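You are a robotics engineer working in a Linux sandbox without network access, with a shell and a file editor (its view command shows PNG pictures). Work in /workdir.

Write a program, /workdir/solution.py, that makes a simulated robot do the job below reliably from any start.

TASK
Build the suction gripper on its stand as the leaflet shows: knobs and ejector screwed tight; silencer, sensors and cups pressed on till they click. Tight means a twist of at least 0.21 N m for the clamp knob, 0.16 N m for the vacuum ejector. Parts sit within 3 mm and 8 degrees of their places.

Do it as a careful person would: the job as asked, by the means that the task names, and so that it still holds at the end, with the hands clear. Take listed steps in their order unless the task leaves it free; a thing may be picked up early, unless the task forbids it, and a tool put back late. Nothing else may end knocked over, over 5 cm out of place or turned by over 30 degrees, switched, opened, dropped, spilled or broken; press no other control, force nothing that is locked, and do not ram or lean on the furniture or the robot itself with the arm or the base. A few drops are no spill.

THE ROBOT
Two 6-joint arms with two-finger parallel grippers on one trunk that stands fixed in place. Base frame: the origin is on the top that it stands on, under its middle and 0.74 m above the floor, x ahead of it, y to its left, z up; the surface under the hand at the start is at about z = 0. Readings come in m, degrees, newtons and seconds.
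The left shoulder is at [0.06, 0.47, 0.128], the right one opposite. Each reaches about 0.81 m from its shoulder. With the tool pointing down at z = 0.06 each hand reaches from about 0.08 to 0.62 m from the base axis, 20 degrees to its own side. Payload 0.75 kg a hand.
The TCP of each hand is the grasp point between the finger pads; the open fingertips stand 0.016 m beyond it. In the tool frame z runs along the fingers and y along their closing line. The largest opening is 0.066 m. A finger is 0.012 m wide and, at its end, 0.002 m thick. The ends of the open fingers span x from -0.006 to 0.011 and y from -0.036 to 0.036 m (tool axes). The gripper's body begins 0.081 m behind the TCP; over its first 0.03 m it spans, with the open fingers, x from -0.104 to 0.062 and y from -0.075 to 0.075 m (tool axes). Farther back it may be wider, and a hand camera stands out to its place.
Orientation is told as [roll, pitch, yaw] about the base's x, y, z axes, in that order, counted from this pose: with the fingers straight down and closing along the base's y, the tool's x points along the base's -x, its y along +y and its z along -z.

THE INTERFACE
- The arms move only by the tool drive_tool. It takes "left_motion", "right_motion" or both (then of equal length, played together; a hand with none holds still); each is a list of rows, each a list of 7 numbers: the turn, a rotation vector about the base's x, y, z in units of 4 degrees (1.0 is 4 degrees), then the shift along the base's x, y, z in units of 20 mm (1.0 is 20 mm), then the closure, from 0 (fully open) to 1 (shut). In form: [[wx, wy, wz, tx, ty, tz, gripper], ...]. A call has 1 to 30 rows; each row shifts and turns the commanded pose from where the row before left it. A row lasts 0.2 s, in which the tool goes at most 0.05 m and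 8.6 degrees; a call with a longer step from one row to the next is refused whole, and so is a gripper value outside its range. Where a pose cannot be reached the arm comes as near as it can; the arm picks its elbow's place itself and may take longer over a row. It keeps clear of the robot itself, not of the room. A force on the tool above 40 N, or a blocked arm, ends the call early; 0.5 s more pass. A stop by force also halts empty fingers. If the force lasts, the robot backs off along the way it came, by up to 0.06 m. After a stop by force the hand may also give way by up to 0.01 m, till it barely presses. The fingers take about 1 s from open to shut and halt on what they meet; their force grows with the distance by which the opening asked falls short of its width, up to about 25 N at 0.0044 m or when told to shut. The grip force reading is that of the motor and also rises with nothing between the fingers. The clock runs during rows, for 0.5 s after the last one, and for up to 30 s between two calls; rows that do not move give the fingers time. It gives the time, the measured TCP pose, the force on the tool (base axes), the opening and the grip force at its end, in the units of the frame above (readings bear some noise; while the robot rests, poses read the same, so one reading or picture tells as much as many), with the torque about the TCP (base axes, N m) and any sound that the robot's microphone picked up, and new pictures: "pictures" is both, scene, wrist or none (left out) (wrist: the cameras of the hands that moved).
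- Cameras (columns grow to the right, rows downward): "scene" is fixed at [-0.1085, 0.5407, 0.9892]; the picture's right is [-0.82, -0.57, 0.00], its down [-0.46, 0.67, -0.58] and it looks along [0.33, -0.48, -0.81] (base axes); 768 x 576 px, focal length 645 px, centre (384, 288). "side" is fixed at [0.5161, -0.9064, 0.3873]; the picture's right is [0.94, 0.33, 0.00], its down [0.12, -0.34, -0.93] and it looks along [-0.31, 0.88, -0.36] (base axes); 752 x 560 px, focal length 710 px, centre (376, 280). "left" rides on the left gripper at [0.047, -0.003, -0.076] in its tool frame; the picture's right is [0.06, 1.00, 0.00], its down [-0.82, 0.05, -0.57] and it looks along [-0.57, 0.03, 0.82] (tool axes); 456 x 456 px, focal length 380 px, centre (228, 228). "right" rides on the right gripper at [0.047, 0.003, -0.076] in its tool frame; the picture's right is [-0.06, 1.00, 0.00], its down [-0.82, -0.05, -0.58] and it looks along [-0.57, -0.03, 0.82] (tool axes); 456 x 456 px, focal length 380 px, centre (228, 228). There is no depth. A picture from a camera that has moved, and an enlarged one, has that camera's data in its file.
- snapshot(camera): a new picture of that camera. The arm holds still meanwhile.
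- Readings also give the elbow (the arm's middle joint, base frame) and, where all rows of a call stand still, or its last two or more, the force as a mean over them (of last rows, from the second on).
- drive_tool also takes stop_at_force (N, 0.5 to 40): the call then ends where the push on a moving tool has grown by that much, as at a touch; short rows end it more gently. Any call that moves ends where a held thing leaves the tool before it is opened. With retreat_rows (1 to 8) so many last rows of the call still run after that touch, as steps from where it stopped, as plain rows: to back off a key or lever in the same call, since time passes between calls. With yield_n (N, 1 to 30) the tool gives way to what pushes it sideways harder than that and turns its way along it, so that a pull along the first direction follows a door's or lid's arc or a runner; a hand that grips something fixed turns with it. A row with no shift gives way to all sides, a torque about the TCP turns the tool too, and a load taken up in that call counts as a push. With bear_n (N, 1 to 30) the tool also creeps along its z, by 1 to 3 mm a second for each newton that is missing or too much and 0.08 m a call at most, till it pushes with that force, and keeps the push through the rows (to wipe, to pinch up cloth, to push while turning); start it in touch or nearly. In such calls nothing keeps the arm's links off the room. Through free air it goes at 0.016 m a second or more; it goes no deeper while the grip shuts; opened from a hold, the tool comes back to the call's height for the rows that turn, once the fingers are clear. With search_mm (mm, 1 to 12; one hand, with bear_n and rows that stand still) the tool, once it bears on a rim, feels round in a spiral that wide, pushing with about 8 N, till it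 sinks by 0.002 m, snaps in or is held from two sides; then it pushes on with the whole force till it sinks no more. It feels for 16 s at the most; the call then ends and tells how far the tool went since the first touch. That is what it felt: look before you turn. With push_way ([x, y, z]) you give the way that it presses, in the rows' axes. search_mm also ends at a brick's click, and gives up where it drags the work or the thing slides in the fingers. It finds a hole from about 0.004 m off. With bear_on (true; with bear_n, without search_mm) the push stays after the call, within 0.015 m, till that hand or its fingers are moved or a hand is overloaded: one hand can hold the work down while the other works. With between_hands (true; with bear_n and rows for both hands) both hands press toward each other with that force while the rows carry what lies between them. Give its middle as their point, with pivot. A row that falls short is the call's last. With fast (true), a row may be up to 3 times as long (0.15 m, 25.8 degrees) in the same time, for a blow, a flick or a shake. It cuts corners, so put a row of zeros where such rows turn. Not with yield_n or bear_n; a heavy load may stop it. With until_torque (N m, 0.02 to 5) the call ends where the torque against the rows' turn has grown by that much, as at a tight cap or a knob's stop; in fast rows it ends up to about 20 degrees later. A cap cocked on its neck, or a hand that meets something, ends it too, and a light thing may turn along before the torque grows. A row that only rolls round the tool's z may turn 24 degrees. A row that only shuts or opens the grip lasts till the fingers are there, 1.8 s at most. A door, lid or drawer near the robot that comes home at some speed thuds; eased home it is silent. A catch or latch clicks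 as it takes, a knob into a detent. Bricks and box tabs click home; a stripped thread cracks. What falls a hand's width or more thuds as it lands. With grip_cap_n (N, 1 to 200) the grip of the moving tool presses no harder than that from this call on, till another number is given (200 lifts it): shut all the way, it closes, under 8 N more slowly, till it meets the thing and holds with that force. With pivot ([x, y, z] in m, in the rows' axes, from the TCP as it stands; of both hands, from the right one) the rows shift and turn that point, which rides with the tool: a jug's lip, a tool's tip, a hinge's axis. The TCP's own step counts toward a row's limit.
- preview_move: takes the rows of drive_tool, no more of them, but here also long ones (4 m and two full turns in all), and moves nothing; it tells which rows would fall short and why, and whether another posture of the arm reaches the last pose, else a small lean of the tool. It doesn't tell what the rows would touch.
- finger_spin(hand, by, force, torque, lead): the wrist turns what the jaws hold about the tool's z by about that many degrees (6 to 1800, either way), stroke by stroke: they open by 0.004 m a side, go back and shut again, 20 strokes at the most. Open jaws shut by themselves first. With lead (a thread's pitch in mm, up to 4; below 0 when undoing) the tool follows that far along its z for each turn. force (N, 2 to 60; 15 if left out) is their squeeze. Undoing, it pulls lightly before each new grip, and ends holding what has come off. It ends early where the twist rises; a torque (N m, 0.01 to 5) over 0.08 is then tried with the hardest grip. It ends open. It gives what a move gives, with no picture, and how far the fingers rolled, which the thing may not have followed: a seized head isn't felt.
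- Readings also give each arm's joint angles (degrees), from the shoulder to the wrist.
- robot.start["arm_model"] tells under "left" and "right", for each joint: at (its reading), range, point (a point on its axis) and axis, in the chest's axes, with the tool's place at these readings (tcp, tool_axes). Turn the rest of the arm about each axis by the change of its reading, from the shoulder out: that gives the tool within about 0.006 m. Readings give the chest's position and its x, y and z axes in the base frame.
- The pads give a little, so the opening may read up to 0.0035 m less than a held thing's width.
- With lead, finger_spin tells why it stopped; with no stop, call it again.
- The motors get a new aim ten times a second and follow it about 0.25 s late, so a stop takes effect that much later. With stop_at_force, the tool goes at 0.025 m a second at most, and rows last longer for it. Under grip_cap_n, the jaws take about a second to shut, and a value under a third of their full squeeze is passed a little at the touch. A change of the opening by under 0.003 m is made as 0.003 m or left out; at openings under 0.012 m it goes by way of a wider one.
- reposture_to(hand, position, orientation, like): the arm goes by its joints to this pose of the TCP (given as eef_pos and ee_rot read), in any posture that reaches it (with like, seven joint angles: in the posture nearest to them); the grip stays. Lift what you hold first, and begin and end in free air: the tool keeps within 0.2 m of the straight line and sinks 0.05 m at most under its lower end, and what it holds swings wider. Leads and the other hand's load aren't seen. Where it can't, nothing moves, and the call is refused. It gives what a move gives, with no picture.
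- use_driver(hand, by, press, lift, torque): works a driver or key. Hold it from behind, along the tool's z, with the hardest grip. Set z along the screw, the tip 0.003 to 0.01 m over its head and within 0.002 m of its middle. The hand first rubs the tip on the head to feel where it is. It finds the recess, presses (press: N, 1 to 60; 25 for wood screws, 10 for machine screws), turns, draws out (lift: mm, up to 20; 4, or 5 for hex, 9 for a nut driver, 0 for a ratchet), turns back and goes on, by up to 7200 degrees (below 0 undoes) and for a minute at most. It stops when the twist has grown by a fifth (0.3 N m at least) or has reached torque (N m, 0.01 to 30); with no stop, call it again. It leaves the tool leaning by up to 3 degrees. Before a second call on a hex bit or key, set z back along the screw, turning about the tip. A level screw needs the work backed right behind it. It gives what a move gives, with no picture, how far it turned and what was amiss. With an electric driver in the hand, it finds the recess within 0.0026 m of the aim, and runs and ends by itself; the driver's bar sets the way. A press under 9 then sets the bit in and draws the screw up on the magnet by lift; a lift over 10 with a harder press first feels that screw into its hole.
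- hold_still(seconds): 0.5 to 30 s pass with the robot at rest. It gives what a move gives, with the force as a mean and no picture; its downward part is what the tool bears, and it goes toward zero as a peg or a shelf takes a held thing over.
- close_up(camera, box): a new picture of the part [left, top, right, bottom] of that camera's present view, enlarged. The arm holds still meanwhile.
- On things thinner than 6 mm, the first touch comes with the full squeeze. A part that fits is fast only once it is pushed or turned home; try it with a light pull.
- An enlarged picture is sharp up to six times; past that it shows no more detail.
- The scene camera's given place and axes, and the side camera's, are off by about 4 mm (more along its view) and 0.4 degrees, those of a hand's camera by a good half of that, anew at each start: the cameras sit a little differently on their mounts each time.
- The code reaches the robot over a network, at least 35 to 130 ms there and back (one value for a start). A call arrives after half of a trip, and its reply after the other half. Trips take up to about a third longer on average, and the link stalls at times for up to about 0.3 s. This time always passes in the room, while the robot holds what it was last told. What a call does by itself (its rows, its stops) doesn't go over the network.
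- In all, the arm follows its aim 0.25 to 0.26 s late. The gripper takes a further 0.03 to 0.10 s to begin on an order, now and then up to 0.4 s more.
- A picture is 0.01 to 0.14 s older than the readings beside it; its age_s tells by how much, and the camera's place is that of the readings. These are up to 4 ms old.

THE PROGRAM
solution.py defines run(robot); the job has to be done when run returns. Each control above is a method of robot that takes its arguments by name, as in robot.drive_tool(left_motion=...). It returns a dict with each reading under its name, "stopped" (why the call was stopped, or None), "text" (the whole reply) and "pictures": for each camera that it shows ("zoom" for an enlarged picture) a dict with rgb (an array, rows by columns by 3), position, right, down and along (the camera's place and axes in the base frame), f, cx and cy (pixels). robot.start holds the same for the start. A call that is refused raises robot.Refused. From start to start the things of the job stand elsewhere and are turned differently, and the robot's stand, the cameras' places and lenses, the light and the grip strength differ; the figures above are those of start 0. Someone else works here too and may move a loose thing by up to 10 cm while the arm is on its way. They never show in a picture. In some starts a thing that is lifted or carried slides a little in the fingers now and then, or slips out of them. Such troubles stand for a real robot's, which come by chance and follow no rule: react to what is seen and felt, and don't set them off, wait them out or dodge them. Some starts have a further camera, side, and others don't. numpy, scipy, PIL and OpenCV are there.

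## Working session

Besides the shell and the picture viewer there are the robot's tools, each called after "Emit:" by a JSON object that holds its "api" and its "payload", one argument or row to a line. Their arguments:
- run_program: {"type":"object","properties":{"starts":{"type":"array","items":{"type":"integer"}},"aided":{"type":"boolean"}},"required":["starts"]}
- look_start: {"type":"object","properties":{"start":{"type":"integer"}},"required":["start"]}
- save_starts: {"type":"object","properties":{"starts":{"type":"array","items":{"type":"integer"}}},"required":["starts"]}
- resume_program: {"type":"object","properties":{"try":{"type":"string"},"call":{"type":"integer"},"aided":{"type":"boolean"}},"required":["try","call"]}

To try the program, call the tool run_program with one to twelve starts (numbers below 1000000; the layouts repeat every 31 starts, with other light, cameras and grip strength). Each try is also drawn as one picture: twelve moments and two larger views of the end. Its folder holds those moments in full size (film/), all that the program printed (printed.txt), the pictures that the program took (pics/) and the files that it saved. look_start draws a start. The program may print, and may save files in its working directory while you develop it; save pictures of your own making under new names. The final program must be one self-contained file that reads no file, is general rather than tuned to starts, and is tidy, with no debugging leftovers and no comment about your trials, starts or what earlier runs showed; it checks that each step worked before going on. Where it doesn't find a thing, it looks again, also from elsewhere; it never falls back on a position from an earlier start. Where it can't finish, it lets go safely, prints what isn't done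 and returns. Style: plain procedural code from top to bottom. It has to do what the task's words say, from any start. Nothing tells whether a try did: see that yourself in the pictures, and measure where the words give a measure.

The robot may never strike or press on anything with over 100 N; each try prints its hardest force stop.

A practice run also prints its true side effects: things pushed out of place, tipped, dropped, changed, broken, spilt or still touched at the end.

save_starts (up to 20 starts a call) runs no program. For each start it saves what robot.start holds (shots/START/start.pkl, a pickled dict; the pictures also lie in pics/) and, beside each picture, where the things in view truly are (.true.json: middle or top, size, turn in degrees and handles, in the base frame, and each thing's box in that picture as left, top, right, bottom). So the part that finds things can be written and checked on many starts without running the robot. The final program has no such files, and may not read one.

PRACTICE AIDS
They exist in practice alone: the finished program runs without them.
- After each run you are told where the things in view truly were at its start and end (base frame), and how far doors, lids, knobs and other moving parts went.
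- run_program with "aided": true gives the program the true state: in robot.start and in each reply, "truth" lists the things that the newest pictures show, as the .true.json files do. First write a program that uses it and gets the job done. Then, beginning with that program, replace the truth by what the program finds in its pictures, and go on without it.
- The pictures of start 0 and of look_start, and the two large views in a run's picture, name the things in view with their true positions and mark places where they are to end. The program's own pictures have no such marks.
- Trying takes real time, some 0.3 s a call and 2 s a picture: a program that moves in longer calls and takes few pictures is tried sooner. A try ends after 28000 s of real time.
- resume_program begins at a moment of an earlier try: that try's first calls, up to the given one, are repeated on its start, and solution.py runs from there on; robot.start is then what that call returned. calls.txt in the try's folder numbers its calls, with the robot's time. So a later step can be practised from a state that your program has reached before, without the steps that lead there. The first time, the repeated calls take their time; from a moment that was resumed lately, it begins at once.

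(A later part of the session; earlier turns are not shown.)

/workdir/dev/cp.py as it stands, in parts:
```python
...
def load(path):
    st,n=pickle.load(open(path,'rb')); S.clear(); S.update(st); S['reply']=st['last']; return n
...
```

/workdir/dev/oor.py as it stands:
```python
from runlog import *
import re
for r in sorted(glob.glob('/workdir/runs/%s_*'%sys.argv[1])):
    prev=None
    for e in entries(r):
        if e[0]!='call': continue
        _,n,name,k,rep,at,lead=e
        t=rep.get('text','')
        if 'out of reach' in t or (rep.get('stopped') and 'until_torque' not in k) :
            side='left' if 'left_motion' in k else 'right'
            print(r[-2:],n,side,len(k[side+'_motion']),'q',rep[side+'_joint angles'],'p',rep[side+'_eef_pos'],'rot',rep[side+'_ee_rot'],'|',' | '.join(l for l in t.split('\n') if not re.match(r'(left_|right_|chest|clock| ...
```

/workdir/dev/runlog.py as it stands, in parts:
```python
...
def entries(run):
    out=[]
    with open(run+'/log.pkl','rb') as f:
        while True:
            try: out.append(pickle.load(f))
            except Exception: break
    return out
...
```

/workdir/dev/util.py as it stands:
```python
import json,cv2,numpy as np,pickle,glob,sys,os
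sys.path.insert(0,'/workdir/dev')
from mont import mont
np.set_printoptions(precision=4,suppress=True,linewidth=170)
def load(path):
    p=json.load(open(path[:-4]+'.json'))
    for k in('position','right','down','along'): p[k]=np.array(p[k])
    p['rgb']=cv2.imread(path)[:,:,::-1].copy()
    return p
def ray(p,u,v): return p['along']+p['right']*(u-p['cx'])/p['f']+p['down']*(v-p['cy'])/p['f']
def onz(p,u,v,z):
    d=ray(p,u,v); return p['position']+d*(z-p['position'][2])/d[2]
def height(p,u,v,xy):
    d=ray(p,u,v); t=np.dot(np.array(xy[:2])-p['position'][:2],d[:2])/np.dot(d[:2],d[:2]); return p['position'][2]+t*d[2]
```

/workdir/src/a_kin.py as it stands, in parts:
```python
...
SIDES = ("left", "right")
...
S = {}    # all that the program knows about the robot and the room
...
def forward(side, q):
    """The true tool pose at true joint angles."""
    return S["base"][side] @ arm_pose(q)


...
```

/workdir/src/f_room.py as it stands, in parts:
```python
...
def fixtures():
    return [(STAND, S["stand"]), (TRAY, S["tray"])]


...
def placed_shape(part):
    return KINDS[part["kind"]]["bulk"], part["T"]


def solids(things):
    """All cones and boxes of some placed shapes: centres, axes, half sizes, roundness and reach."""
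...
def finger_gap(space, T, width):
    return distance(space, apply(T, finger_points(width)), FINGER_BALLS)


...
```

```bash
cd /workdir && cat src/f_room.py src/g_move.py
```

```text
# ---------------------------------------------------------------- clearances

PARKED = {"left": np.array([0.33, 0.51, 0.27]), "right": np.array([0.33, -0.51, 0.27])}
# The robot keeps its hands out of these zones round its arms' feet and its trunk.
KEEP_OUT = shape([i for s in PAIR for i in rod("robot", -60, 95, 114, 60, 470 * s) + rod("robot", 95, 160, 58, 60, 470 * s)]
                 + rod("robot", -60, 110, 76) + rod("robot", 110, 800, 55, -8, 0))


def other_side(side):
    return "left" if side == "right" else "right"


def fixtures():
    return [(STAND, S["stand"]), (TRAY, S["tray"])]


def furniture():
    return [(TRUNK, pose())] + [(model, S["leaflet"] @ T) for model, T in LEAFLET_BULK]


def placed_shape(part):
    return KINDS[part["kind"]]["bulk"], part["T"]


def solids(things):
    """All cones and boxes of some placed shapes: centres, axes, half sizes, roundness and reach."""
    centres, axes, halves, rounds = [], [], [], []
    for model, T in things:
        for rows, is_round in ((model["cone"], True), (model["box"], False)):
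            half = rows[:, 4:].max(1, initial=0)[:, None] * [1, 1] if is_round else rows[:, 4:]
            centres.append(apply(T, np.c_[rows[:, :2], rows[:, 2:4].mean(1)]))
            halves.append(np.c_[half, (rows[:, 3] - rows[:, 2]) / 2])
            axes += [T[:3, :3]] * len(rows)
            rounds += [is_round] * len(rows)
    centres, axes, halves = np.vstack(centres), np.array(axes), np.vstack(halves)
    return centres, axes, halves, np.array(rounds), np.einsum("mij,mj->mi", abs(axes), halves)


OWN_ZONES = solids([(KEEP_OUT, pose())])


def others_than(*but):
    """The parts that are not in a hand, except the given ones."""
    return [p for p in S["parts"] if all(p is not b for b in (*but, *S["held"].values()))]


def room(*but, more=()):
    """Everything that a hand has to keep off, except the given parts."""
    return solids(fixtures() + furniture() + [placed_shape(p) for p in [*others_than(*but), *more]])


def distance(space, P, radius=0.0, far=0.03):
    """The least gap between balls round the points P and the solids of a room."""
    centres, axes, halves, rounds, reach = space
    pad = far + np.max(radius)
    near = ((centres + reach > P.min(0) - pad) & (centres - reach < P.max(0) + pad)).all(1)
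    if not near.any():
        return far
    local = abs((P[None] - centres[near, None]) @ axes[near])
    out = local - halves[near, None]
    rings = rounds[near]
    out[rings, :, 0] = np.hypot(local[rings, :, 0], local[rings, :, 1]) - halves[near][rings, :1]
    out[rings, :, 1] = -1
    gaps = np.sqrt((np.maximum(out, 0) ** 2).sum(2)) + np.minimum(out.max(2), 0)
    return min(far, float((gaps - radius).min()))


def finger_points(width):
    one = FINGER + [0, width / 2, 0]
    return np.vstack([one, one * [1, -1, 1]])


def finger_gap(space, T, width):
    return distance(space, apply(T, finger_points(width)), FINGER_BALLS)


def body_gap(space, side, T, q):
    """The least gap of the hand's body and the forearm to the room, the table, the upper arm and the other hand."""
    elbow, wrist = apply(S["base"][side], arm_points(q))
    palm, radius = apply(T, PALM[:, :3]), PALM[:, 3]
    forearm = wrist + np.linspace(0.15, 1, 7)[:, None] * (elbow - wrist)
    upper = SHOULDER[side] + np.linspace(0.15, 0.7, 6)[:, None] * (elbow - SHOULDER[side])
    other = PARKED[other_side(side)] + 0.11 * EZ
    return min(distance(space, palm, radius), distance(space, forearm, 0.035), (palm[:, 2] - radius).min(),
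               (np.linalg.norm(palm[:, None] - upper, axis=2) - radius[:, None]).min() - 0.03,
               (np.linalg.norm(palm - other, axis=1) - radius).min() - 0.13)


def own_gap(T, width):
    """How far the hand stays outside the robot's own zones."""
    return min(distance(OWN_ZONES, apply(T, finger_points(width))), distance(OWN_ZONES, apply(T, PALM[:, :3]), PALM[:, 3]))


def reach(side, T, spare=3 * DEG):
    """Joint angles for a true tool pose, if the arm gets there with room to spare."""
    q = inverse(side, T)
    if q is None or q[2] < 29 * DEG or q[4] < 18 * DEG:
        return None
    read = q - S["offsets"][side]
    return q if (read > Q_LOW + spare).all() and (read < Q_HIGH - spare).all() else None


# ---------------------------------------------------------------- moving the arms

OPEN = 0.066
SLACK = np.array([0.12, 0.68, 0.33, 0.08, 0.14, 0.16]) * DEG    # how far each joint trails its command, by friction
STIFFNESS = np.array([43, 265, 227, 10.4, 37, 10.4])    # of each joint, in N m a radian
AFTER_STOP = np.array([0, 0.8, 0.8, 0, 0, 0])    # how a stop leaves the joints led, as a share of their slack


def call(name, **arguments):
    try:
        reply = getattr(S["robot"], name)(**arguments)
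    except S["robot"].Refused as refusal:
        raise RuntimeError("the robot refused: %s" % refusal)
    S["snaps"] += "snap" in str(reply.get("heard"))
    if "left_eef_pos" in reply:
        S["reply"] = reply
        for side in SIDES:
            q = read_angles(side, read_pose(reply, side))
            S["q"][side] = S["q"][side] if q is None else q
        update_hands()
    return reply


def update_hands():
    S["at"] = {side: forward(side, S["q"][side] + S["offsets"][side]) for side in SIDES}
    for side, part in S["held"].items():
        if part:
            part["T"] = S["at"][side] @ part["in_hand"]


def opening(side):
    return S["reply"][side + "_grip_width"]


def row(A, B, side):
    return [float(v) for v in (*rotvec(B[:3, :3] @ A[:3, :3].T) / (4 * DEG), *(B[:3, 3] - A[:3, 3]) / 0.02,
                               S["closure"][side])]


def rows_to(A, B, side):
    n = int(max(np.linalg.norm(B[:3, 3] - A[:3, 3]) / 0.049, np.linalg.norm(rotvec(B @ inv(A))) / (8.5 * DEG))) + 1
    return [row(between(A, B, i / n), between(A, B, (i + 1) / n), side) for i in range(n)]


def command(q, lead):
    """The pose to ask for, so that the soft joints come to rest at these readings."""
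    T = arm_pose(q)
    swung = rot_z(q[0]) @ rot_y(q[1] + q[2])
    droop = [np.cross(axis, T[:3, 2])[2] for axis in (swung[:, 1], swung[:, 2], swung @ rot_z(q[3])[:, 1])]
    fore = np.sin(q[1] + q[2])
    sag = [0, 0.4 * droop[0] - 1.22 * np.sin(q[1] + CRANK) - 0.36 * fore, -0.39 * fore, 0.43 * droop[1],
           0.38 * droop[2], 0]
    return arm_pose(q + np.array(sag) * DEG + SLACK * lead)


def last_command(side):
    q = S["q"][side]
    return command(q + 0.3 * np.clip(S["aim"][side] - q, -0.3 * DEG, 0.3 * DEG), S["lead"][side])


def drive(side, rows, **options):
    """Play rows on one arm. Raises an error if the hand loses what it holds."""
    reply = call("drive_tool", **{side + "_motion": rows}, **options)
    if not reply["stopped"] and "out of reach" in reply["text"]:
        reply["stopped"] = "out of reach"
    if reply["stopped"]:
        S["lead"][side], S["aim"][side] = AFTER_STOP, S["q"][side]
    part = S["held"][side]
    if part and S["closure"][side] == 1 and opening(side) < 0.4 * span(part["kind"], part["in_hand"]):
        S["held"][side] = None
        lose(part)
        raise RuntimeError("the %s slipped out of the hand" % part["kind"])
    return reply


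def follow(side, path, rest=0, **options):
    """Drive along true joint angles, leading each joint by what its friction takes."""
    begin, lead = S["q"][side], S["lead"][side]
    rows, before, aim = [], begin, last_command(side)
    for q in path:
        q = q - S["offsets"][side]
        lead = np.clip(lead + (q - before) / (0.25 * DEG + 0.3 * SLACK), -1, 1)
        ahead = command(q, lead)
        rows += rows_to(aim, ahead, side)
        before, aim = q, ahead
    rows += [row(aim, aim, side)] * rest
    S["aim"][side] = before
    pictures = options.pop("pictures", None)
    while rows:
        now, rows = (rows, []) if len(rows) <= 30 else (rows[:26], rows[26:])
        wanted = {"pictures": pictures} if pictures and not rows else {}
        reply = drive(side, now, **options, **wanted)
        if reply["stopped"]:
            raise RuntimeError("the %s arm was stopped: %s" % (side, reply["stopped"]))
    stuck = abs(S["q"][side] - begin) < 0.08 * DEG
    S["lead"][side] = np.where(stuck, np.clip(lead + (before - S["q"][side]) / SLACK, -1, 1), lead)
    return reply


def eased(n):
    s = np.arange(1, n + 1) / n
    return 0.6 * s + 0.2 * (1 - np.cos(np.pi * s))


def swing(side, q0, q1):
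    """An even path in joint space."""
    samples = [forward(side, q0 + s * (q1 - q0)) for s in np.linspace(0, 1, 5)]
    n = max(max(np.linalg.norm(b[:3, 3] - a[:3, 3]) / 0.036, np.linalg.norm(rotvec(b @ inv(a))) / (6.5 * DEG))
            for a, b in zip(samples, samples[1:]))
    return [q0 + s * (q1 - q0) for s in eased(int(4 * n) + 1)]


def line(side, A, B, pace=0.02):
    """Joint angles along a straight line."""
    n = int(max(np.linalg.norm(B[:3, 3] - A[:3, 3]) / pace, np.linalg.norm(rotvec(B @ inv(A))) / (5 * DEG))) + 1
    path = [inverse(side, between(A, B, s)) for s in (0, *eased(n))]
    if any(q is None for q in path) or abs(np.diff(path, axis=0)).max() > 0.6:
        raise RuntimeError("a straight move is out of reach")
    return path[1:]


def straight(side, T, pace=0.02, **options):
    return follow(side, line(side, S["at"][side], T, pace), **options)


def way_up(side, height):
    """A path that raises the hand: straight up, or by the shoulder where the arm cannot do that."""
    goal, q = shifted(S["at"][side], height * EZ), S["q"][side] + S["offsets"][side]
    if reach(side, goal, 0) is not None and reach(side, S["at"][side], 0) is not None:
        return line(side, S["at"][side], goal, 0.012)
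    return swing(side, q, q - [0, height / 0.5, 0, 0, 0, 0])


def miss(side, T, point=(0.004, 0, 0.016)):
    return apply(T, point) - apply(S["at"][side], point)


def settle(side, T, within=0.5 * MM, point=(0.004, 0, 0.016), tries=4):
    """Correct the hand's pose in small steps till a point of it is in place."""
    for _ in range(tries):
        if np.linalg.norm(miss(side, T, point)) < within and np.linalg.norm(rotvec(T @ inv(S["at"][side]))) < 0.7 * DEG:
            return
        straight(side, T, 0.004)


def arm_gap(space, side, q, width, floor=0.0):
    """The least gap of an arm and what it holds to the room and to a level over the table."""
    T, held = forward(side, q), S["held"][side]
    gap = min(body_gap(space, side, T, q), finger_gap(space, T, width), T[2, 3] - 0.016 - floor, own_gap(T, width) + 0.012)
    if held:
        points = apply(T @ held["in_hand"], KINDS[held["kind"]]["skin"])
        gap = min(gap, distance(space, points), points[:, 2].min() - floor, distance(OWN_ZONES, points) + 0.012)
    return gap


def is_clear(space, side, path, width, ends, margin):
    """Whether a path keeps a margin to everything, which may shrink towards its ends: (place, gap there).
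    Away from them the hand also has to pass over parts that nobody has seen."""
    for q in path:
        p = forward(side, q)[:3, 3]
        floor = min(0.042, *(np.linalg.norm((p - end)[:2]) for end, _ in ends))
        wanted = min(margin, *(gap - 0.25 * abs(gap) - 0.001 + 0.1 * np.linalg.norm(p - end) for end, gap in ends))
        if arm_gap(space, side, q, width, floor) < wanted:
            return False
    return True


def raised(side, q, height, most=0.57):
    """The same wrist angles with the wrist at least so high, drawn in as far as that needs."""
    T = forward(side, q)
    out = (T[:3, 3] - HAND * T[:3, 2] - SHOULDER[side])
    rise = max(height - T[2, 3], 0)
    radius = np.hypot(*out[:2])
    inward = radius - np.clip(radius, 0.22, min(most, np.sqrt(max(0.585 ** 2 - (out[2] + rise) ** 2, 0.05))))
    up = inverse(side, shifted(T, rise * EZ - inward * unit(out * [1, 1, 0])))
    if up is None:
        return q
    up[3:] = np.where(abs(up[3:] - q[3:]) > 1, q[3:], up[3:])
    return np.clip(up, Q_LOW + S["offsets"][side] + 2 * DEG, Q_HIGH + S["offsets"][side] - 2 * DEG)


def route(side, goal, space):
    """The lowest way through free air to some joint angles."""
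    here = S["q"][side] + S["offsets"][side]
    width = max(opening(side), OPEN * (1 - S["closure"][side]))
    ends = [(forward(side, q)[:3, 3], arm_gap(space, side, q, width)) for q in (here, goal)]
    ways = [[]]
    for most in (0.57, 0.45, 0.33):
        for height in (0.11, 0.15, 0.19, 0.24):
            a, b = raised(side, here, height, most), raised(side, goal, height, most)
            ways += [[a], [b], [a, b], [a, np.r_[a[:3], b[3:]], b], [a, np.r_[b[:3], a[3:]], b]]
    for margin in (0.018, 0.009, 0.004) if ends[1][1] > 0 else ():
        for vias in ways:
            stops = [here] + vias + [goal]
            path = [q for a, b in zip(stops, stops[1:]) if abs(a - b).max() > 1e-6 for q in swing(side, a, b)] or [goal]
            if is_clear(space, side, path, width, ends, margin):
                return path
    raise RuntimeError("there is no clear way for the %s arm" % side)


def travel(side, T, **options):
    park(other_side(side))
    S["busy"], goal = side, inverse(side, T)
    if goal is None:
        raise RuntimeError("a place is out of the %s arm's reach" % side)
    return follow(side, route(side, goal, room()), **options)


def set_opening(side, width):
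    S["closure"][side] = float(np.clip(1 - width / OPEN, 0, 1))


def grip(side, width, force=200):
    """Open or shut the fingers. First the joints are eased to the middle of their slack, so that they won't creep."""
    ease = row(last_command(side), command(S["q"][side], np.zeros(6)), side)
    S["lead"][side], S["aim"][side] = np.zeros(6), S["q"][side]
    set_opening(side, width)
    drive(side, [ease] + [row(pose(), pose(), side)] * (1 if force > 10 else 4), grip_cap_n=force)


def open_up(side):
    """Open the empty hand fully on its next move. From beside the robot's own body it rises first."""
    if S["closure"][side] > 0 and own_gap(S["at"][side], OPEN) < 0.006:
        follow(side, way_up(side, 0.045))
    set_opening(side, OPEN)


def roll(side, by, step=23 * DEG, **options):
    """Turn the hand about its own axis. Gives the angle turned and whether the turn was stopped."""
    begin, n = S["q"][side][5], int(abs(by) / step) + 1
    one = row(pose(), pose(R=turn(command(S["q"][side], S["lead"][side])[:3, 2] * by / n)), side)
    stopped = drive(side, [one] * n, **options)["stopped"]
    S["aim"][side] = S["q"][side]
    return S["q"][side][5] - begin, bool(stopped)


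def bearing(side):
    """How hard the hand pushes down, the joints' friction included."""
    return S["reply"].get(side + "_mean force", S["reply"][side + "_force"])[2]


def twist(side):
    """How hard the hand twists about its own axis."""
    return -np.array(S["reply"][side + "_wrist_torque"]) @ arm_pose(S["q"][side])[:3, 2]


def feel_round(side, way):
    """Bear lightly along a true direction and feel round in a small spiral till the held part sinks."""
    q = inverse(side, shifted(S["at"][side], 0.004 * way))
    if q is not None:
        told_way = unit(arm_pose(q - S["offsets"][side])[:3, 3] - arm_pose(S["q"][side])[:3, 3])
        drive(side, [row(pose(), pose(), side)] * 2, bear_n=6, search_mm=3, push_way=told_way.tolist())
        S["lead"][side], S["aim"][side] = AFTER_STOP, S["q"][side]


def wobble(side, point):
    """Rock the hand all round about a point of it, so that a part that is caught on a rim walks into place."""
    rest = command(S["aim"][side], S["lead"][side])
    as_told = rest[:3, :3] @ S["at"][side][:3, :3].T
    leans = [3.5 * DEG * min(1, k / 3) * as_told @ rot_z(k * np.pi / 5)[:, 0] for k in range(24)]
    poses = [nudged(rest, apply(rest, point), np.r_[0, 0, 0, lean]) for lean in leans] + [rest] * 2
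    drive(side, [row(a, b, side) for a, b in zip(poses, poses[1:])])
    S["lead"][side] = np.clip(S["lead"][side] + (S["aim"][side] - S["q"][side]) / SLACK, -1, 1)


def press(side, point, way, forces):
    """Press a point of the hand ever harder along a true direction till something snaps, then ease off.
    Each joint is led by what its share of the force bends it, so the push stays straight."""
    q, snaps, begin = S["q"][side], S["snaps"], apply(S["at"][side], point)
    levers = np.array([apply(forward(side, q + S["offsets"][side] + 1e-6 * e), point) - begin for e in np.eye(6)]) / 1e-6
    slack = arm_angles(command(q, np.zeros(6)))
    asked = command(S["aim"][side], S["lead"][side])
    for force in (*forces, 0):
        if force and (S["snaps"] > snaps or bearing(side) > 35 or np.linalg.norm(apply(S["at"][side], point) - begin) > 0.008):
            continue
        ahead = arm_pose(slack + levers @ way * force / STIFFNESS)
        rows = [row(between(asked, ahead, i / 3), between(asked, ahead, (i + 1) / 3), side) for i in range(3)]
        stopped = drive(side, rows + [row(ahead, ahead, side)] * 3)["stopped"]
        note('press', force, np.array(S["reply"].get(side + "_mean force", [0])), (apply(S["at"][side], point) - begin) * 1000, S["snaps"] - snaps)
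        if stopped:
            return
        asked = ahead
    S["lead"][side], S["aim"][side] = np.zeros(6), q


def tool_pose(p, yaw=0.0, tilt=0.0):
    """Fingers down, then leant so that the camera's side comes down, then turned about the vertical."""
    return pose(p, rot_z(yaw) @ rot_y(-tilt) @ DOWN)


def backed(T, far):
    return shifted(T, -far * T[:3, 2])


def park(side):
    T = tool_pose(PARKED[side])
    if np.linalg.norm(S["at"][side][:3, 3] - T[:3, 3]) > 0.04:
        S["busy"] = side
        follow(side, route(side, inverse(side, T), room()))
```

```bash
cd /workdir/dev && cat runlog.py | head -60; cat gp1.py
```

```text
from util import *
for _f in sorted(glob.glob('/workdir/src/[a-y]_*.py')): exec(open(_f).read())
def entries(run):
    out=[]
    with open(run+'/log.pkl','rb') as f:
        while True:
            try: out.append(pickle.load(f))
            except Exception: break
    return out
def pic_index(run):
    out=[]
    for j in sorted(glob.glob(run+'/pics/*.json')):
        if j.endswith('.true.json'): continue
        p=json.load(open(j)); out.append((j[:-5]+'.png',np.array(p['position']),p['f'],p['cx'],p['cy']))
    return out
def run_views(run,cp=None):
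    """views of a run, lazily loaded; with cp: camera poses from that checkpoint's calibration"""
    idx=pic_index(run); out=[]; used=set()
    st=pickle.load(open(cp,'rb'))[0] if cp else None
    for e in entries(run):
        if e[0]!='view': continue
        _,n,v,op,pos,parts,fx=e
        c=[i for i in idx if abs(i[2]-v['f'])<.01 and abs(i[3]-.5-v['c'][0])<.01 and abs(i[4]-.5-v['c'][1])<.01 and np.linalg.norm(i[1]-pos)<2e-4 and i[0] not in used]
        if not c: continue
        used.add(c[0][0]); v=dict(v,n=n,file=c[0][0],opening=op,parts=parts,fx=fx)
        if st: v['tool']=forward(v['side'],v['q']+st['offsets'][v['side']]); v['T']=v['tool']@st['mount'][v['side']]
        out.append(v)
    return out
def full(v):
    rgb=cv2.imread(v['file'])[:,:,::-1].copy(); tone,grain=tone_of(rgb)
    w=dict(v,rgb=rgb,tone=tone,grain=grain,free=np.ones(tone.shape[:2],np.uint8))
    for s in PAIR:
        corners=project(w,apply(v['tool'],finger_corners(v['opening'],s)))[0]
        hull=cv2.convexHull(np.clip(corners,-20000,20000).round().astype(np.int32))
        cv2.fillConvexPoly(w['free'],hull,0); cv2.polylines(w['free'],[hull],True,0,3+int(v['f']/130))
    return w
def draw(view,items,scale=2,others=()):
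    im=cv2.resize(view['rgb'][:,:,::-1],None,fx=scale,fy=scale,interpolation=cv2.INTER_CUBIC)
    for m,T,col in items:
        P,_=seen_edges(view,m,T,others,gap=4)
        if len(P):
            for u in (project(view,apply(T,P))[0]+.5)*scale-.5: cv2.circle(im,(int(round(u[0])),int(round(u[1]))),1 if scale>.9 else 0,col,-1)
    return im
from runlog import *
import sys
r='/workdir/runs/'+sys.argv[1]; n=int(sys.argv[2])
cps=sorted(glob.glob(r+'/cp_*.pkl'),key=lambda f:int(f.split('_')[-1][:-4]))
cp=[c for c in cps if int(c.split('_')[-1][:-4])>=n][0]
S.update(pickle.load(open(cp,'rb'))[0])
e=[e for e in entries(r) if e[0]=='call' and e[1]==n][0]
side=S['busy']; T=e[5][side]; w=e[4][side+'_grip_width']; q=inverse(side,T)
print(side,T[:3,3],w,e[4][side+'_force'],e[4][side+'_wrist_torque'])
things=[('stand',(STAND,S['stand'])),('tray',(TRAY,S['tray']))]+[('furn',f) for f in furniture()]+[(p['kind'],placed_shape(p)) for p in others_than()]
for name,t in things:
    sp=solids([t]); a,b=finger_gap(sp,T,w),distance(sp,apply(T,PALM[:,:3]),PALM[:,3])
    if min(a,b)<0.03:
        k=int(np.argmin([distance(sp,apply(T,p[None,:3]),p[3]) for p in PALM]))
        print(name,(t[1][:3,3]*1000).round(),'finger %.1f palm %.1f'%(a*1000,b*1000),PALM[k]*1000)
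print('palm low',(apply(T,PALM[:,:3])[:,2]-PALM[:,3]).min())
```

```bash
cd /workdir/dev && cat > gp2.py <<'E'
# dense clearance along every long 'follow' of a run (uses the parts as believed at the last view)
from runlog import *
import sys
def scan(r,lo=0,hi=1e9,thr=0.001,verbose=False):
    cps=sorted(glob.glob(r+'/cp_*.pkl'),key=lambda f:int(f.split('_')[-1][:-4]))
    S.update(pickle.load(open(cps[-1],'rb'))[0]); S['held']={s:None for s in SIDES}
    last={}; parts=None; C={}
    for e in entries(r):
        if e[0]=='view': parts=e[5]; S.update(e[6])
        if e[0]=='call': C[e[1]]=e
        if e[0]=='follow':
            _,n,side,path,qend,held=e
            q0=last.get(side); last[side]=qend
            if q0 is None or parts is None or not lo<=n<=hi or len(path)<6: continue
            built=[p for p in parts if p.get('seated') and np.linalg.norm(p['T'][:3,3]-forward(side,q0)[:3,3])>0.0]
            sp=solids(fixtures()+[placed_shape(p) for p in built if p['kind'] in('spine','cross arm')]) 
            w=C[n][4][side+'_grip_width']
            Q=np.vstack([q0,path]); D=[a+(b-a)*s for a,b in zip(Q,Q[1:]) for s in (0,.2,.4,.6,.8)]
            g=np.array([finger_gap(sp,forward(side,q),w) for q in D])
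            if verbose: print(n,side,(g[:25]*1000).round(1))
            elif g.min()<thr and g.min()<min(g[0],g[-1])-0.0005: print(r[-3:],n,side,'held' if held else '','ends %.1f %.1f min %.1f at %d/%d'%(g[0]*1000,g[-1]*1000,g.min()*1000,g.argmin(),len(g)))
if len(sys.argv)>2: scan('/workdir/runs/'+sys.argv[1],int(sys.argv[2]),int(sys.argv[3]),verbose=True)
else:
    for r in sorted(glob.glob('/workdir/runs/%s_*'%sys.argv[1])): scan(r)
E
python3 gp2.py 024_start154 645 655; time python3 gp2.py 024
```

```text
653 right [ 2.   0.6 -0.8  0.3  1.4  3.7  9.3 14.8 19.1 21.8 24.8 28.6 30.  30.  30.  30.  30.  30.  30.  30.  30.  30.  30.  30.  30. ]
154 653 right held ends 2.0 30.0 min -0.8 at 2/260
real	0m22.618s
user	0m22.317s
sys	0m0.112s
```

```bash
cd /workdir && sed -n '/STEP 2/,$p' runs/024_start151/notes.txt | cut -c1-200 | head -60; cd dev; python3 oor.py 024 400 | head -40
```

```text
 118  246.1 === STEP 2 cross arm cpu 19.799 MB 126
 118  246.1 plan cross arm left 0 0.006 2.49 False
 119  248.6 examine cross arm [74.84, 318.24, 25.9] 0.288 merit 0.829 agree 0.918 moved [-0.04, -0.13, 0.34]
 121  251.3 TROUBLE the left arm was stopped: out of reach
 121  251.3 checkpoint
 121  251.3 checkpoint
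 121  251.3 plan cross arm left 0 0.006 2.52 False
 123  259.1 examine cross arm [75.38, 318.81, 25.94] 0.116 merit 0.933 agree 0.9 moved [0.54, 0.57, 0.04]
 125  262.0 TROUBLE the left arm was stopped: out of reach
 125  262.0 checkpoint
 125  262.0 checkpoint
 125  262.0 plan cross arm left 0 0.006 6.72 False
 127  270.0 examine cross arm [74.78, 318.34, 26.3] 0.266 merit 0.827 agree 0.895 moved [-0.6, -0.47, 0.36]
 129  272.7 TROUBLE the left arm was stopped: out of reach
 129  272.7 checkpoint
 129  272.7 checkpoint
 129  272.7 plan cross arm left 0 0.006 6.55 False
 131  280.6 examine cross arm [75.47, 318.86, 26.34] 0.137 merit 0.923 agree 0.889 moved [0.69, 0.52, 0.04]
 133  283.4 TROUBLE the left arm was stopped: out of reach
 133  283.4 checkpoint
 133  283.4 checkpoint
 133  283.4 plan cross arm left 0 0.006 10.72 False
 135  291.3 examine cross arm [74.65, 318.15, 26.08] 0.18 merit 0.928 agree 0.896 moved [-0.82, -0.71, -0.26]
 137  294.1 TROUBLE the left arm was stopped: out of reach
 137  294.1 checkpoint
 137  294.1 checkpoint
 137  294.1 plan cross arm left 0 0.006 10.52 False
 139  302.1 examine cross arm [75.3, 318.93, 26.0] 0.108 merit 0.936 agree 0.902 moved [0.66, 0.78, -0.08]
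 141  304.8 TROUBLE the left arm was stopped: out of reach
 141  304.8 checkpoint
 141  304.8 checkpoint
 141  304.8 FAILED all last):
  File "solution.py", line 2545, in go
    if not build(step): note('UNSURE',step); bad.append((step,'unsure'))
           ~~~~~^^^^^^
  File "solution.py", line 2504, in build
    raise RuntimeError("the %s could not be built in" % kind)
RuntimeError: the cross arm could not be built in

 141  304.8 checkpoint
 142  311.0 END [(2, 'failed')]
26 844 left 9 q [71.5, 10.1, 0.0, 94.6, 2.9, 70.6, -19.1] p [0.1833, 0.0703, 0.1381] rot [-1.2, -5.4, -89.6] | left joints allow a turn about the tool's z of: [150.0, -190.0] | stops so far: 1, the hardest at 46 N | stopped in row 6 (left hand): the force on the tool passed its limit at 46 N (the readings are from after the stop); the commanded pose is now the measured one
26 1024 left 4 q [63.2, 14.5, 0.0, 89.0, 10.3, 81.7, 46.5] p [0.2121, 0.0906, 0.1379] rot [-3.1, 10.9, -15.0] | left joints allow a turn about the tool's z of: [220.0, -120.0] | stops so far: 2, the hardest at 46 N | stopped in row 3 (left hand): the force on the tool passed its limit at 41 N (the readings are from after the stop); the commanded pose is now the measured one
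27 128 left 5 q [41.4, -24.6, 0.0, 151.0, 2.4, 56.3, -64.1] p [0.1764, 0.3579, 0.0481] rot [-3.3, -0.6, -104.0] | left hand out of reach, approached as far as the arm can: row 4 (row 4: the arm would meet the robot's body; short by 0.007 m and 0.0 degrees) | left joints allow a turn about the tool's z of: [0.0, -110.0]
27 132 left 5 q [39.0, -28.1, 0.0, 150.5, 2.2, 59.8, 113.5] p [0.1777, 0.3662, 0.0603] rot [2.7, 0.8, 75.7] | left hand out of reach, approached as far as the arm can: row 3 (row 3: the arm would meet the robot's body; short by 0.007 m and 0.0 degrees) | left joints allow a turn about the tool's z of: [0.0, -60.0]
35 322 right 11 q [22.1, -13.7, 0.0, 139.1, -0.9, 53.4, 24.5] p [0.2797, -0.3837, 0.0606] rot [-0.1, -1.5, -2.0] | right joints allow a turn about the tool's z of: [150.0, -200.0] | stopped in row 1 (right hand): the held thing left the tool; the commanded pose is now the measured one
45 525 right 24 q [35.2, -22.8, 0.0, 132.6, 51.2, 73.4, -95.7] p [0.165, -0.2133, 0.1937] rot [7.2, -48.2, 110.6] | right joints allow a turn about the tool's z of: [270.0, -80.0] | stopped in row 5 (right hand): the held thing left the tool; the commanded pose is now the measured one
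45 920 left 4 q [52.4, 42.0, 0.0, 43.1, 0.8, 97.1, 51.3] p [0.3854, 0.0436, 0.1368] rot [1.2, 2.0, -1.1] | left joints allow a turn about the tool's z of: [220.0, -120.0] | stopped in row 4 (left hand): the held thing left the tool; the commanded pose is now the measured one
48 87 left 4 q [35.1, 28.4, 0.0, 84.0, -0.5, 67.2, -72.2] p [0.4487, 0.1991, 0.0495] rot [0.5, 0.3, -107.4] | left joints allow a turn about the tool's z of: [100.0, -240.0] | stopped in row 4 (left hand): the held thing left the tool; the commanded pose is now the measured one
51 121 left 6 q [81.1, -33.2, 0.0, 150.7, 0.9, 65.2, 79.7] p [0.0792, 0.329, 0.0736] rot [2.6, 1.2, -1.0] | left hand out of reach, approached as far as the arm can: row 3 (row 3: the arm would meet the robot's body; short by 0.009 m and 0.0 degrees) | left joints allow a turn about the tool's z of: [130.0, -90.0]
51 125 left 7 q [84.0, -33.8, 0.0, 150.2, 0.8, 66.8, -97.6] p [0.0723, 0.3301, 0.0778] rot [-3.0, -1.1, 178.8] | left hand out of reach, approached as far as the arm can: row 4 (row 4: the arm would meet the robot's body; short by 0.012 m and 0.0 degrees) | left joints allow a turn about the tool's z of: [70.0, -20.0]
51 129 left 6 q [81.3, -33.4, 0.0, 150.4, 0.8, 65.9, 80.2] p [0.0789, 0.3295, 0.0755] rot [2.8, 1.2, -0.7] | left hand out of reach, approached as far as the arm can: row 3 (row 3: the arm would meet the robot's body; short by 0.012 m and 0.0 degrees) | left joints allow a turn about the tool's z of: [250.0, -90.0]
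51 133 left 7 q [83.9, -34.2, 0.0, 150.2, 0.7, 66.9, -97.5] p [0.0725, 0.3304, 0.0786] rot [-2.8, -1.1, 179.0] | left hand out of reach, approached as far as the arm can: row 4 (row 4: the arm would meet the robot's body; short by 0.013 m and 0.0 degrees) | left joints allow a turn about the tool's z of: [70.0, -20.0]
51 137 left 7 q [81.4, -32.8, 0.0, 150.6, 0.7, 65.1, 80.0] p [0.0796, 0.3289, 0.073] rot [2.8, 1.0, -0.9] | left hand out of reach, approached as far as the arm can: row 4 (row 4: the arm would meet the robot's body; short by 0.01 m and 0.0 degrees) | left joints allow a turn about the tool's z of: [250.0, -90.0]
51 141 left 7 q [84.2, -34.2, 0.0, 150.2, 0.6, 66.9, -97.3] p [0.0723, 0.3303, 0.0787] rot [-2.8, -0.9, 178.8] | left hand out of reach, approached as far as the arm can: row 4 (row 4: the arm would meet the robot's body; short by 0.013 m and 0.0 degrees) | left joints allow a turn about the tool's z of: [70.0, -20.0]
```

```bash
cd /workdir && grep -E "STEP|plan|TROUBLE|GONE|CAP" runs/024_start127/notes.txt | cut -c1-150; sed -n '/STEP 16/,$p' runs/024_start127/notes.txt | cut -c1-170 | head -60
```

```text
  34  109.1 === STEP 0 spine cpu 7.7 MB 127
  37  117.1 plan spring right 0 0.009 5.6 [0.17, -0.1, 0.0]
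  55  145.8 plan spring left 0 0.009 4.91 [0.19, 0.04, 0.0]
  71  178.5 plan spine left 0 0.008 1.27 False
 102  216.3 === STEP 1 cross arm cpu 15.504 MB 127
 102  216.3 plan cross arm left 0 0.006 1.49 False
 125  246.8 === STEP 2 cross arm cpu 16.321 MB 127
 125  246.8 plan cross arm left 0 0.006 1.76 False
 128  253.8 TROUBLE the left arm was stopped: out of reach
 128  253.8 plan cross arm left 0 0.006 1.93 False
 132  264.5 TROUBLE the left arm was stopped: out of reach
 132  264.5 plan cross arm left 30 0.004 2.4 False
 157  302.4 === STEP 3 knob cpu 18.031 MB 127
 157  302.4 plan knob left 0 0.007 1.16 False
 232  432.1 === STEP 4 knob cpu 20.042 MB 127
 232  432.1 plan knob left 0 0.007 5.74 [0.13, 0.06, 0.0]
 250  467.9 plan knob right 0 0.007 1.35 False
 331  602.2 === STEP 5 ejector cpu 22.829 MB 127
 331  602.2 plan ejector left -90 0.008 9.3 [0.47, 0.161, 0.014]
 335  617.1 plan ejector left 90 0.008 10.8 [0.47, 0.161, 0.014]
 354  643.5 plan ejector left 45 0.008 6.5 [0.43, 0.24, 0.0]
 370  669.3 plan ejector left 0 0.011 1.14 False
 434  763.3 === STEP 6 silencer cpu 32.439 MB 127
 434  763.3 plan silencer right 52 0.005 3.02 False
 473  818.5 === STEP 7 sensor cpu 34.161 MB 127
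 473  818.5 plan sensor right 60 0.005 3.57 False
 529  909.5 === STEP 8 sensor cpu 36.69 MB 127
 529  909.5 plan sensor right -90 0.005 10.18 [0.137, -0.043, 0.008]
 545  938.5 plan sensor left 45 0.005 2.97 False
 589 1000.6 === STEP 9 spring cpu 42.158 MB 127
 589 1000.6 plan spring left 0 0.009 1.11 False
 620 1036.0 === STEP 10 spring cpu 44.427 MB 127
 620 1036.0 plan spring left 0 0.009 1.29 False
 652 1076.0 === STEP 11 spring cpu 47.003 MB 127
 652 1076.0 plan spring right 0 0.009 1.17 False
 685 1117.0 === STEP 12 spring cpu 49.396 MB 127
 685 1117.0 plan spring right 0 0.009 1.19 False
 711 1149.7 === STEP 13 cup cpu 51.939 MB 127
 711 1149.7 plan cup left 30 0.009 3.37 False
 743 1202.8 GONE
 743 1202.8 plan cup right 45 0.009 4.89 False
 786 1272.0 === STEP 14 cup cpu 56.849 MB 127
 786 1272.0 plan cup right 30 0.009 3.23 False
 832 1342.1 === STEP 15 cup cpu 59.204 MB 127
 832 1342.1 plan cup right -140 0.004 13.01 [0.4, -0.414, 0.017]
 848 1373.7 plan cup right 30 0.009 4.53 False
 893 1442.4 === STEP 16 cup cpu 65.229 MB 127
 911 1504.3 plan cup right 60 0.009 6.41 False
 920 1542.7 plan cup right 15 0.009 1.91 False
1003 1839.3 plan cup right 15 0.009 1.87 False
1006 1848.4 plan cup right 15 0.009 1.84 False
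1030 1921.5 plan cup right 60 0.009 6.2 False
1106 2196.7 plan cup right -90 0.003 11.23 [0.19, -0.272, 0.017]
1132 2300.2 CAPPED
    go(ONLY or range(len(STEPS)))
    if S['reply']['clock']>CAP[0] or CAP[1]<0: note('CAPPED'); CAP[:]=[1e9,99]; raise KeyError('cap')
 893 1442.4 === STEP 16 cup cpu 65.229 MB 127
 911 1504.3 plan cup right 60 0.009 6.41 False
 920 1542.7 plan cup right 15 0.009 1.91 False
1003 1839.3 plan cup right 15 0.009 1.87 False
1006 1848.4 plan cup right 15 0.009 1.84 False
1030 1921.5 plan cup right 60 0.009 6.2 False
1106 2196.7 plan cup right -90 0.003 11.23 [0.19, -0.272, 0.017]
1132 2300.2 CAPPED
1132 2300.2 Traceback (most recent call last):
  File "solution.py", line 2557, in run
    go(ONLY or range(len(STEPS)))
    ~~^^^^^^^^^^^^^^^^^^^^^^^^^^^
  File "solution.py", line 2545, in go
    if not build(step): note('UNSURE',step); bad.append((step,'unsure'))
           ~~~~~^^^^^^
  File "solution.py", line 2490, in build
    view = work_on(step, mends)
  File "solution.py", line 2474, in work_on
    return put_on(fetch(step), step)
                  ~~~~~^^^^^^
  File "solution.py", line 2424, in fetch
    hunt(kind)
    ~~~~^^^^^^
  File "solution.py", line 2384, in hunt
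    search(SIDES, lambda: loose(kind), far)
    ~~~~~~^^^^^^^^^^^^^^^^^^^^^^^^^^^^^^^^^
  File "solution.py", line 1551, in search
    take_in(view_from(side, T))
            ~~~~~~~~~^^^^^^^^^
  File "solution.py", line 1149, in view_from
    return hand_view(side, travel(side, T, rest=1, pictures="wrist")["pictures"][side])
                           ~~~~~~^^^^^^^^^^^^^^^^^^^^^^^^^^^^^^^^^^^
  File "solution.py", line 862, in travel
    return follow(side, route(side, goal, room()), **options)
  File "solution.py", line 2530, in follow
    r=_follow(side,path,rest,**o)
  File "solution.py", line 748, in follow
    reply = drive(side, now, **options, **wanted)
  File "solution.py", line 719, in drive
    reply = call("drive_tool", **{side + "_motion": rows}, **options)
  File "solution.py", line 2515, in call
    if S['reply']['clock']>CAP[0] or CAP[1]<0: note('CAPPED'); CAP[:]=[1e9,99]; raise KeyError('cap')
                                                                                ^^^^^^^^^^^^^^^^^^^^^
KeyError: 'cap'

1132 2300.2 checkpoint
```

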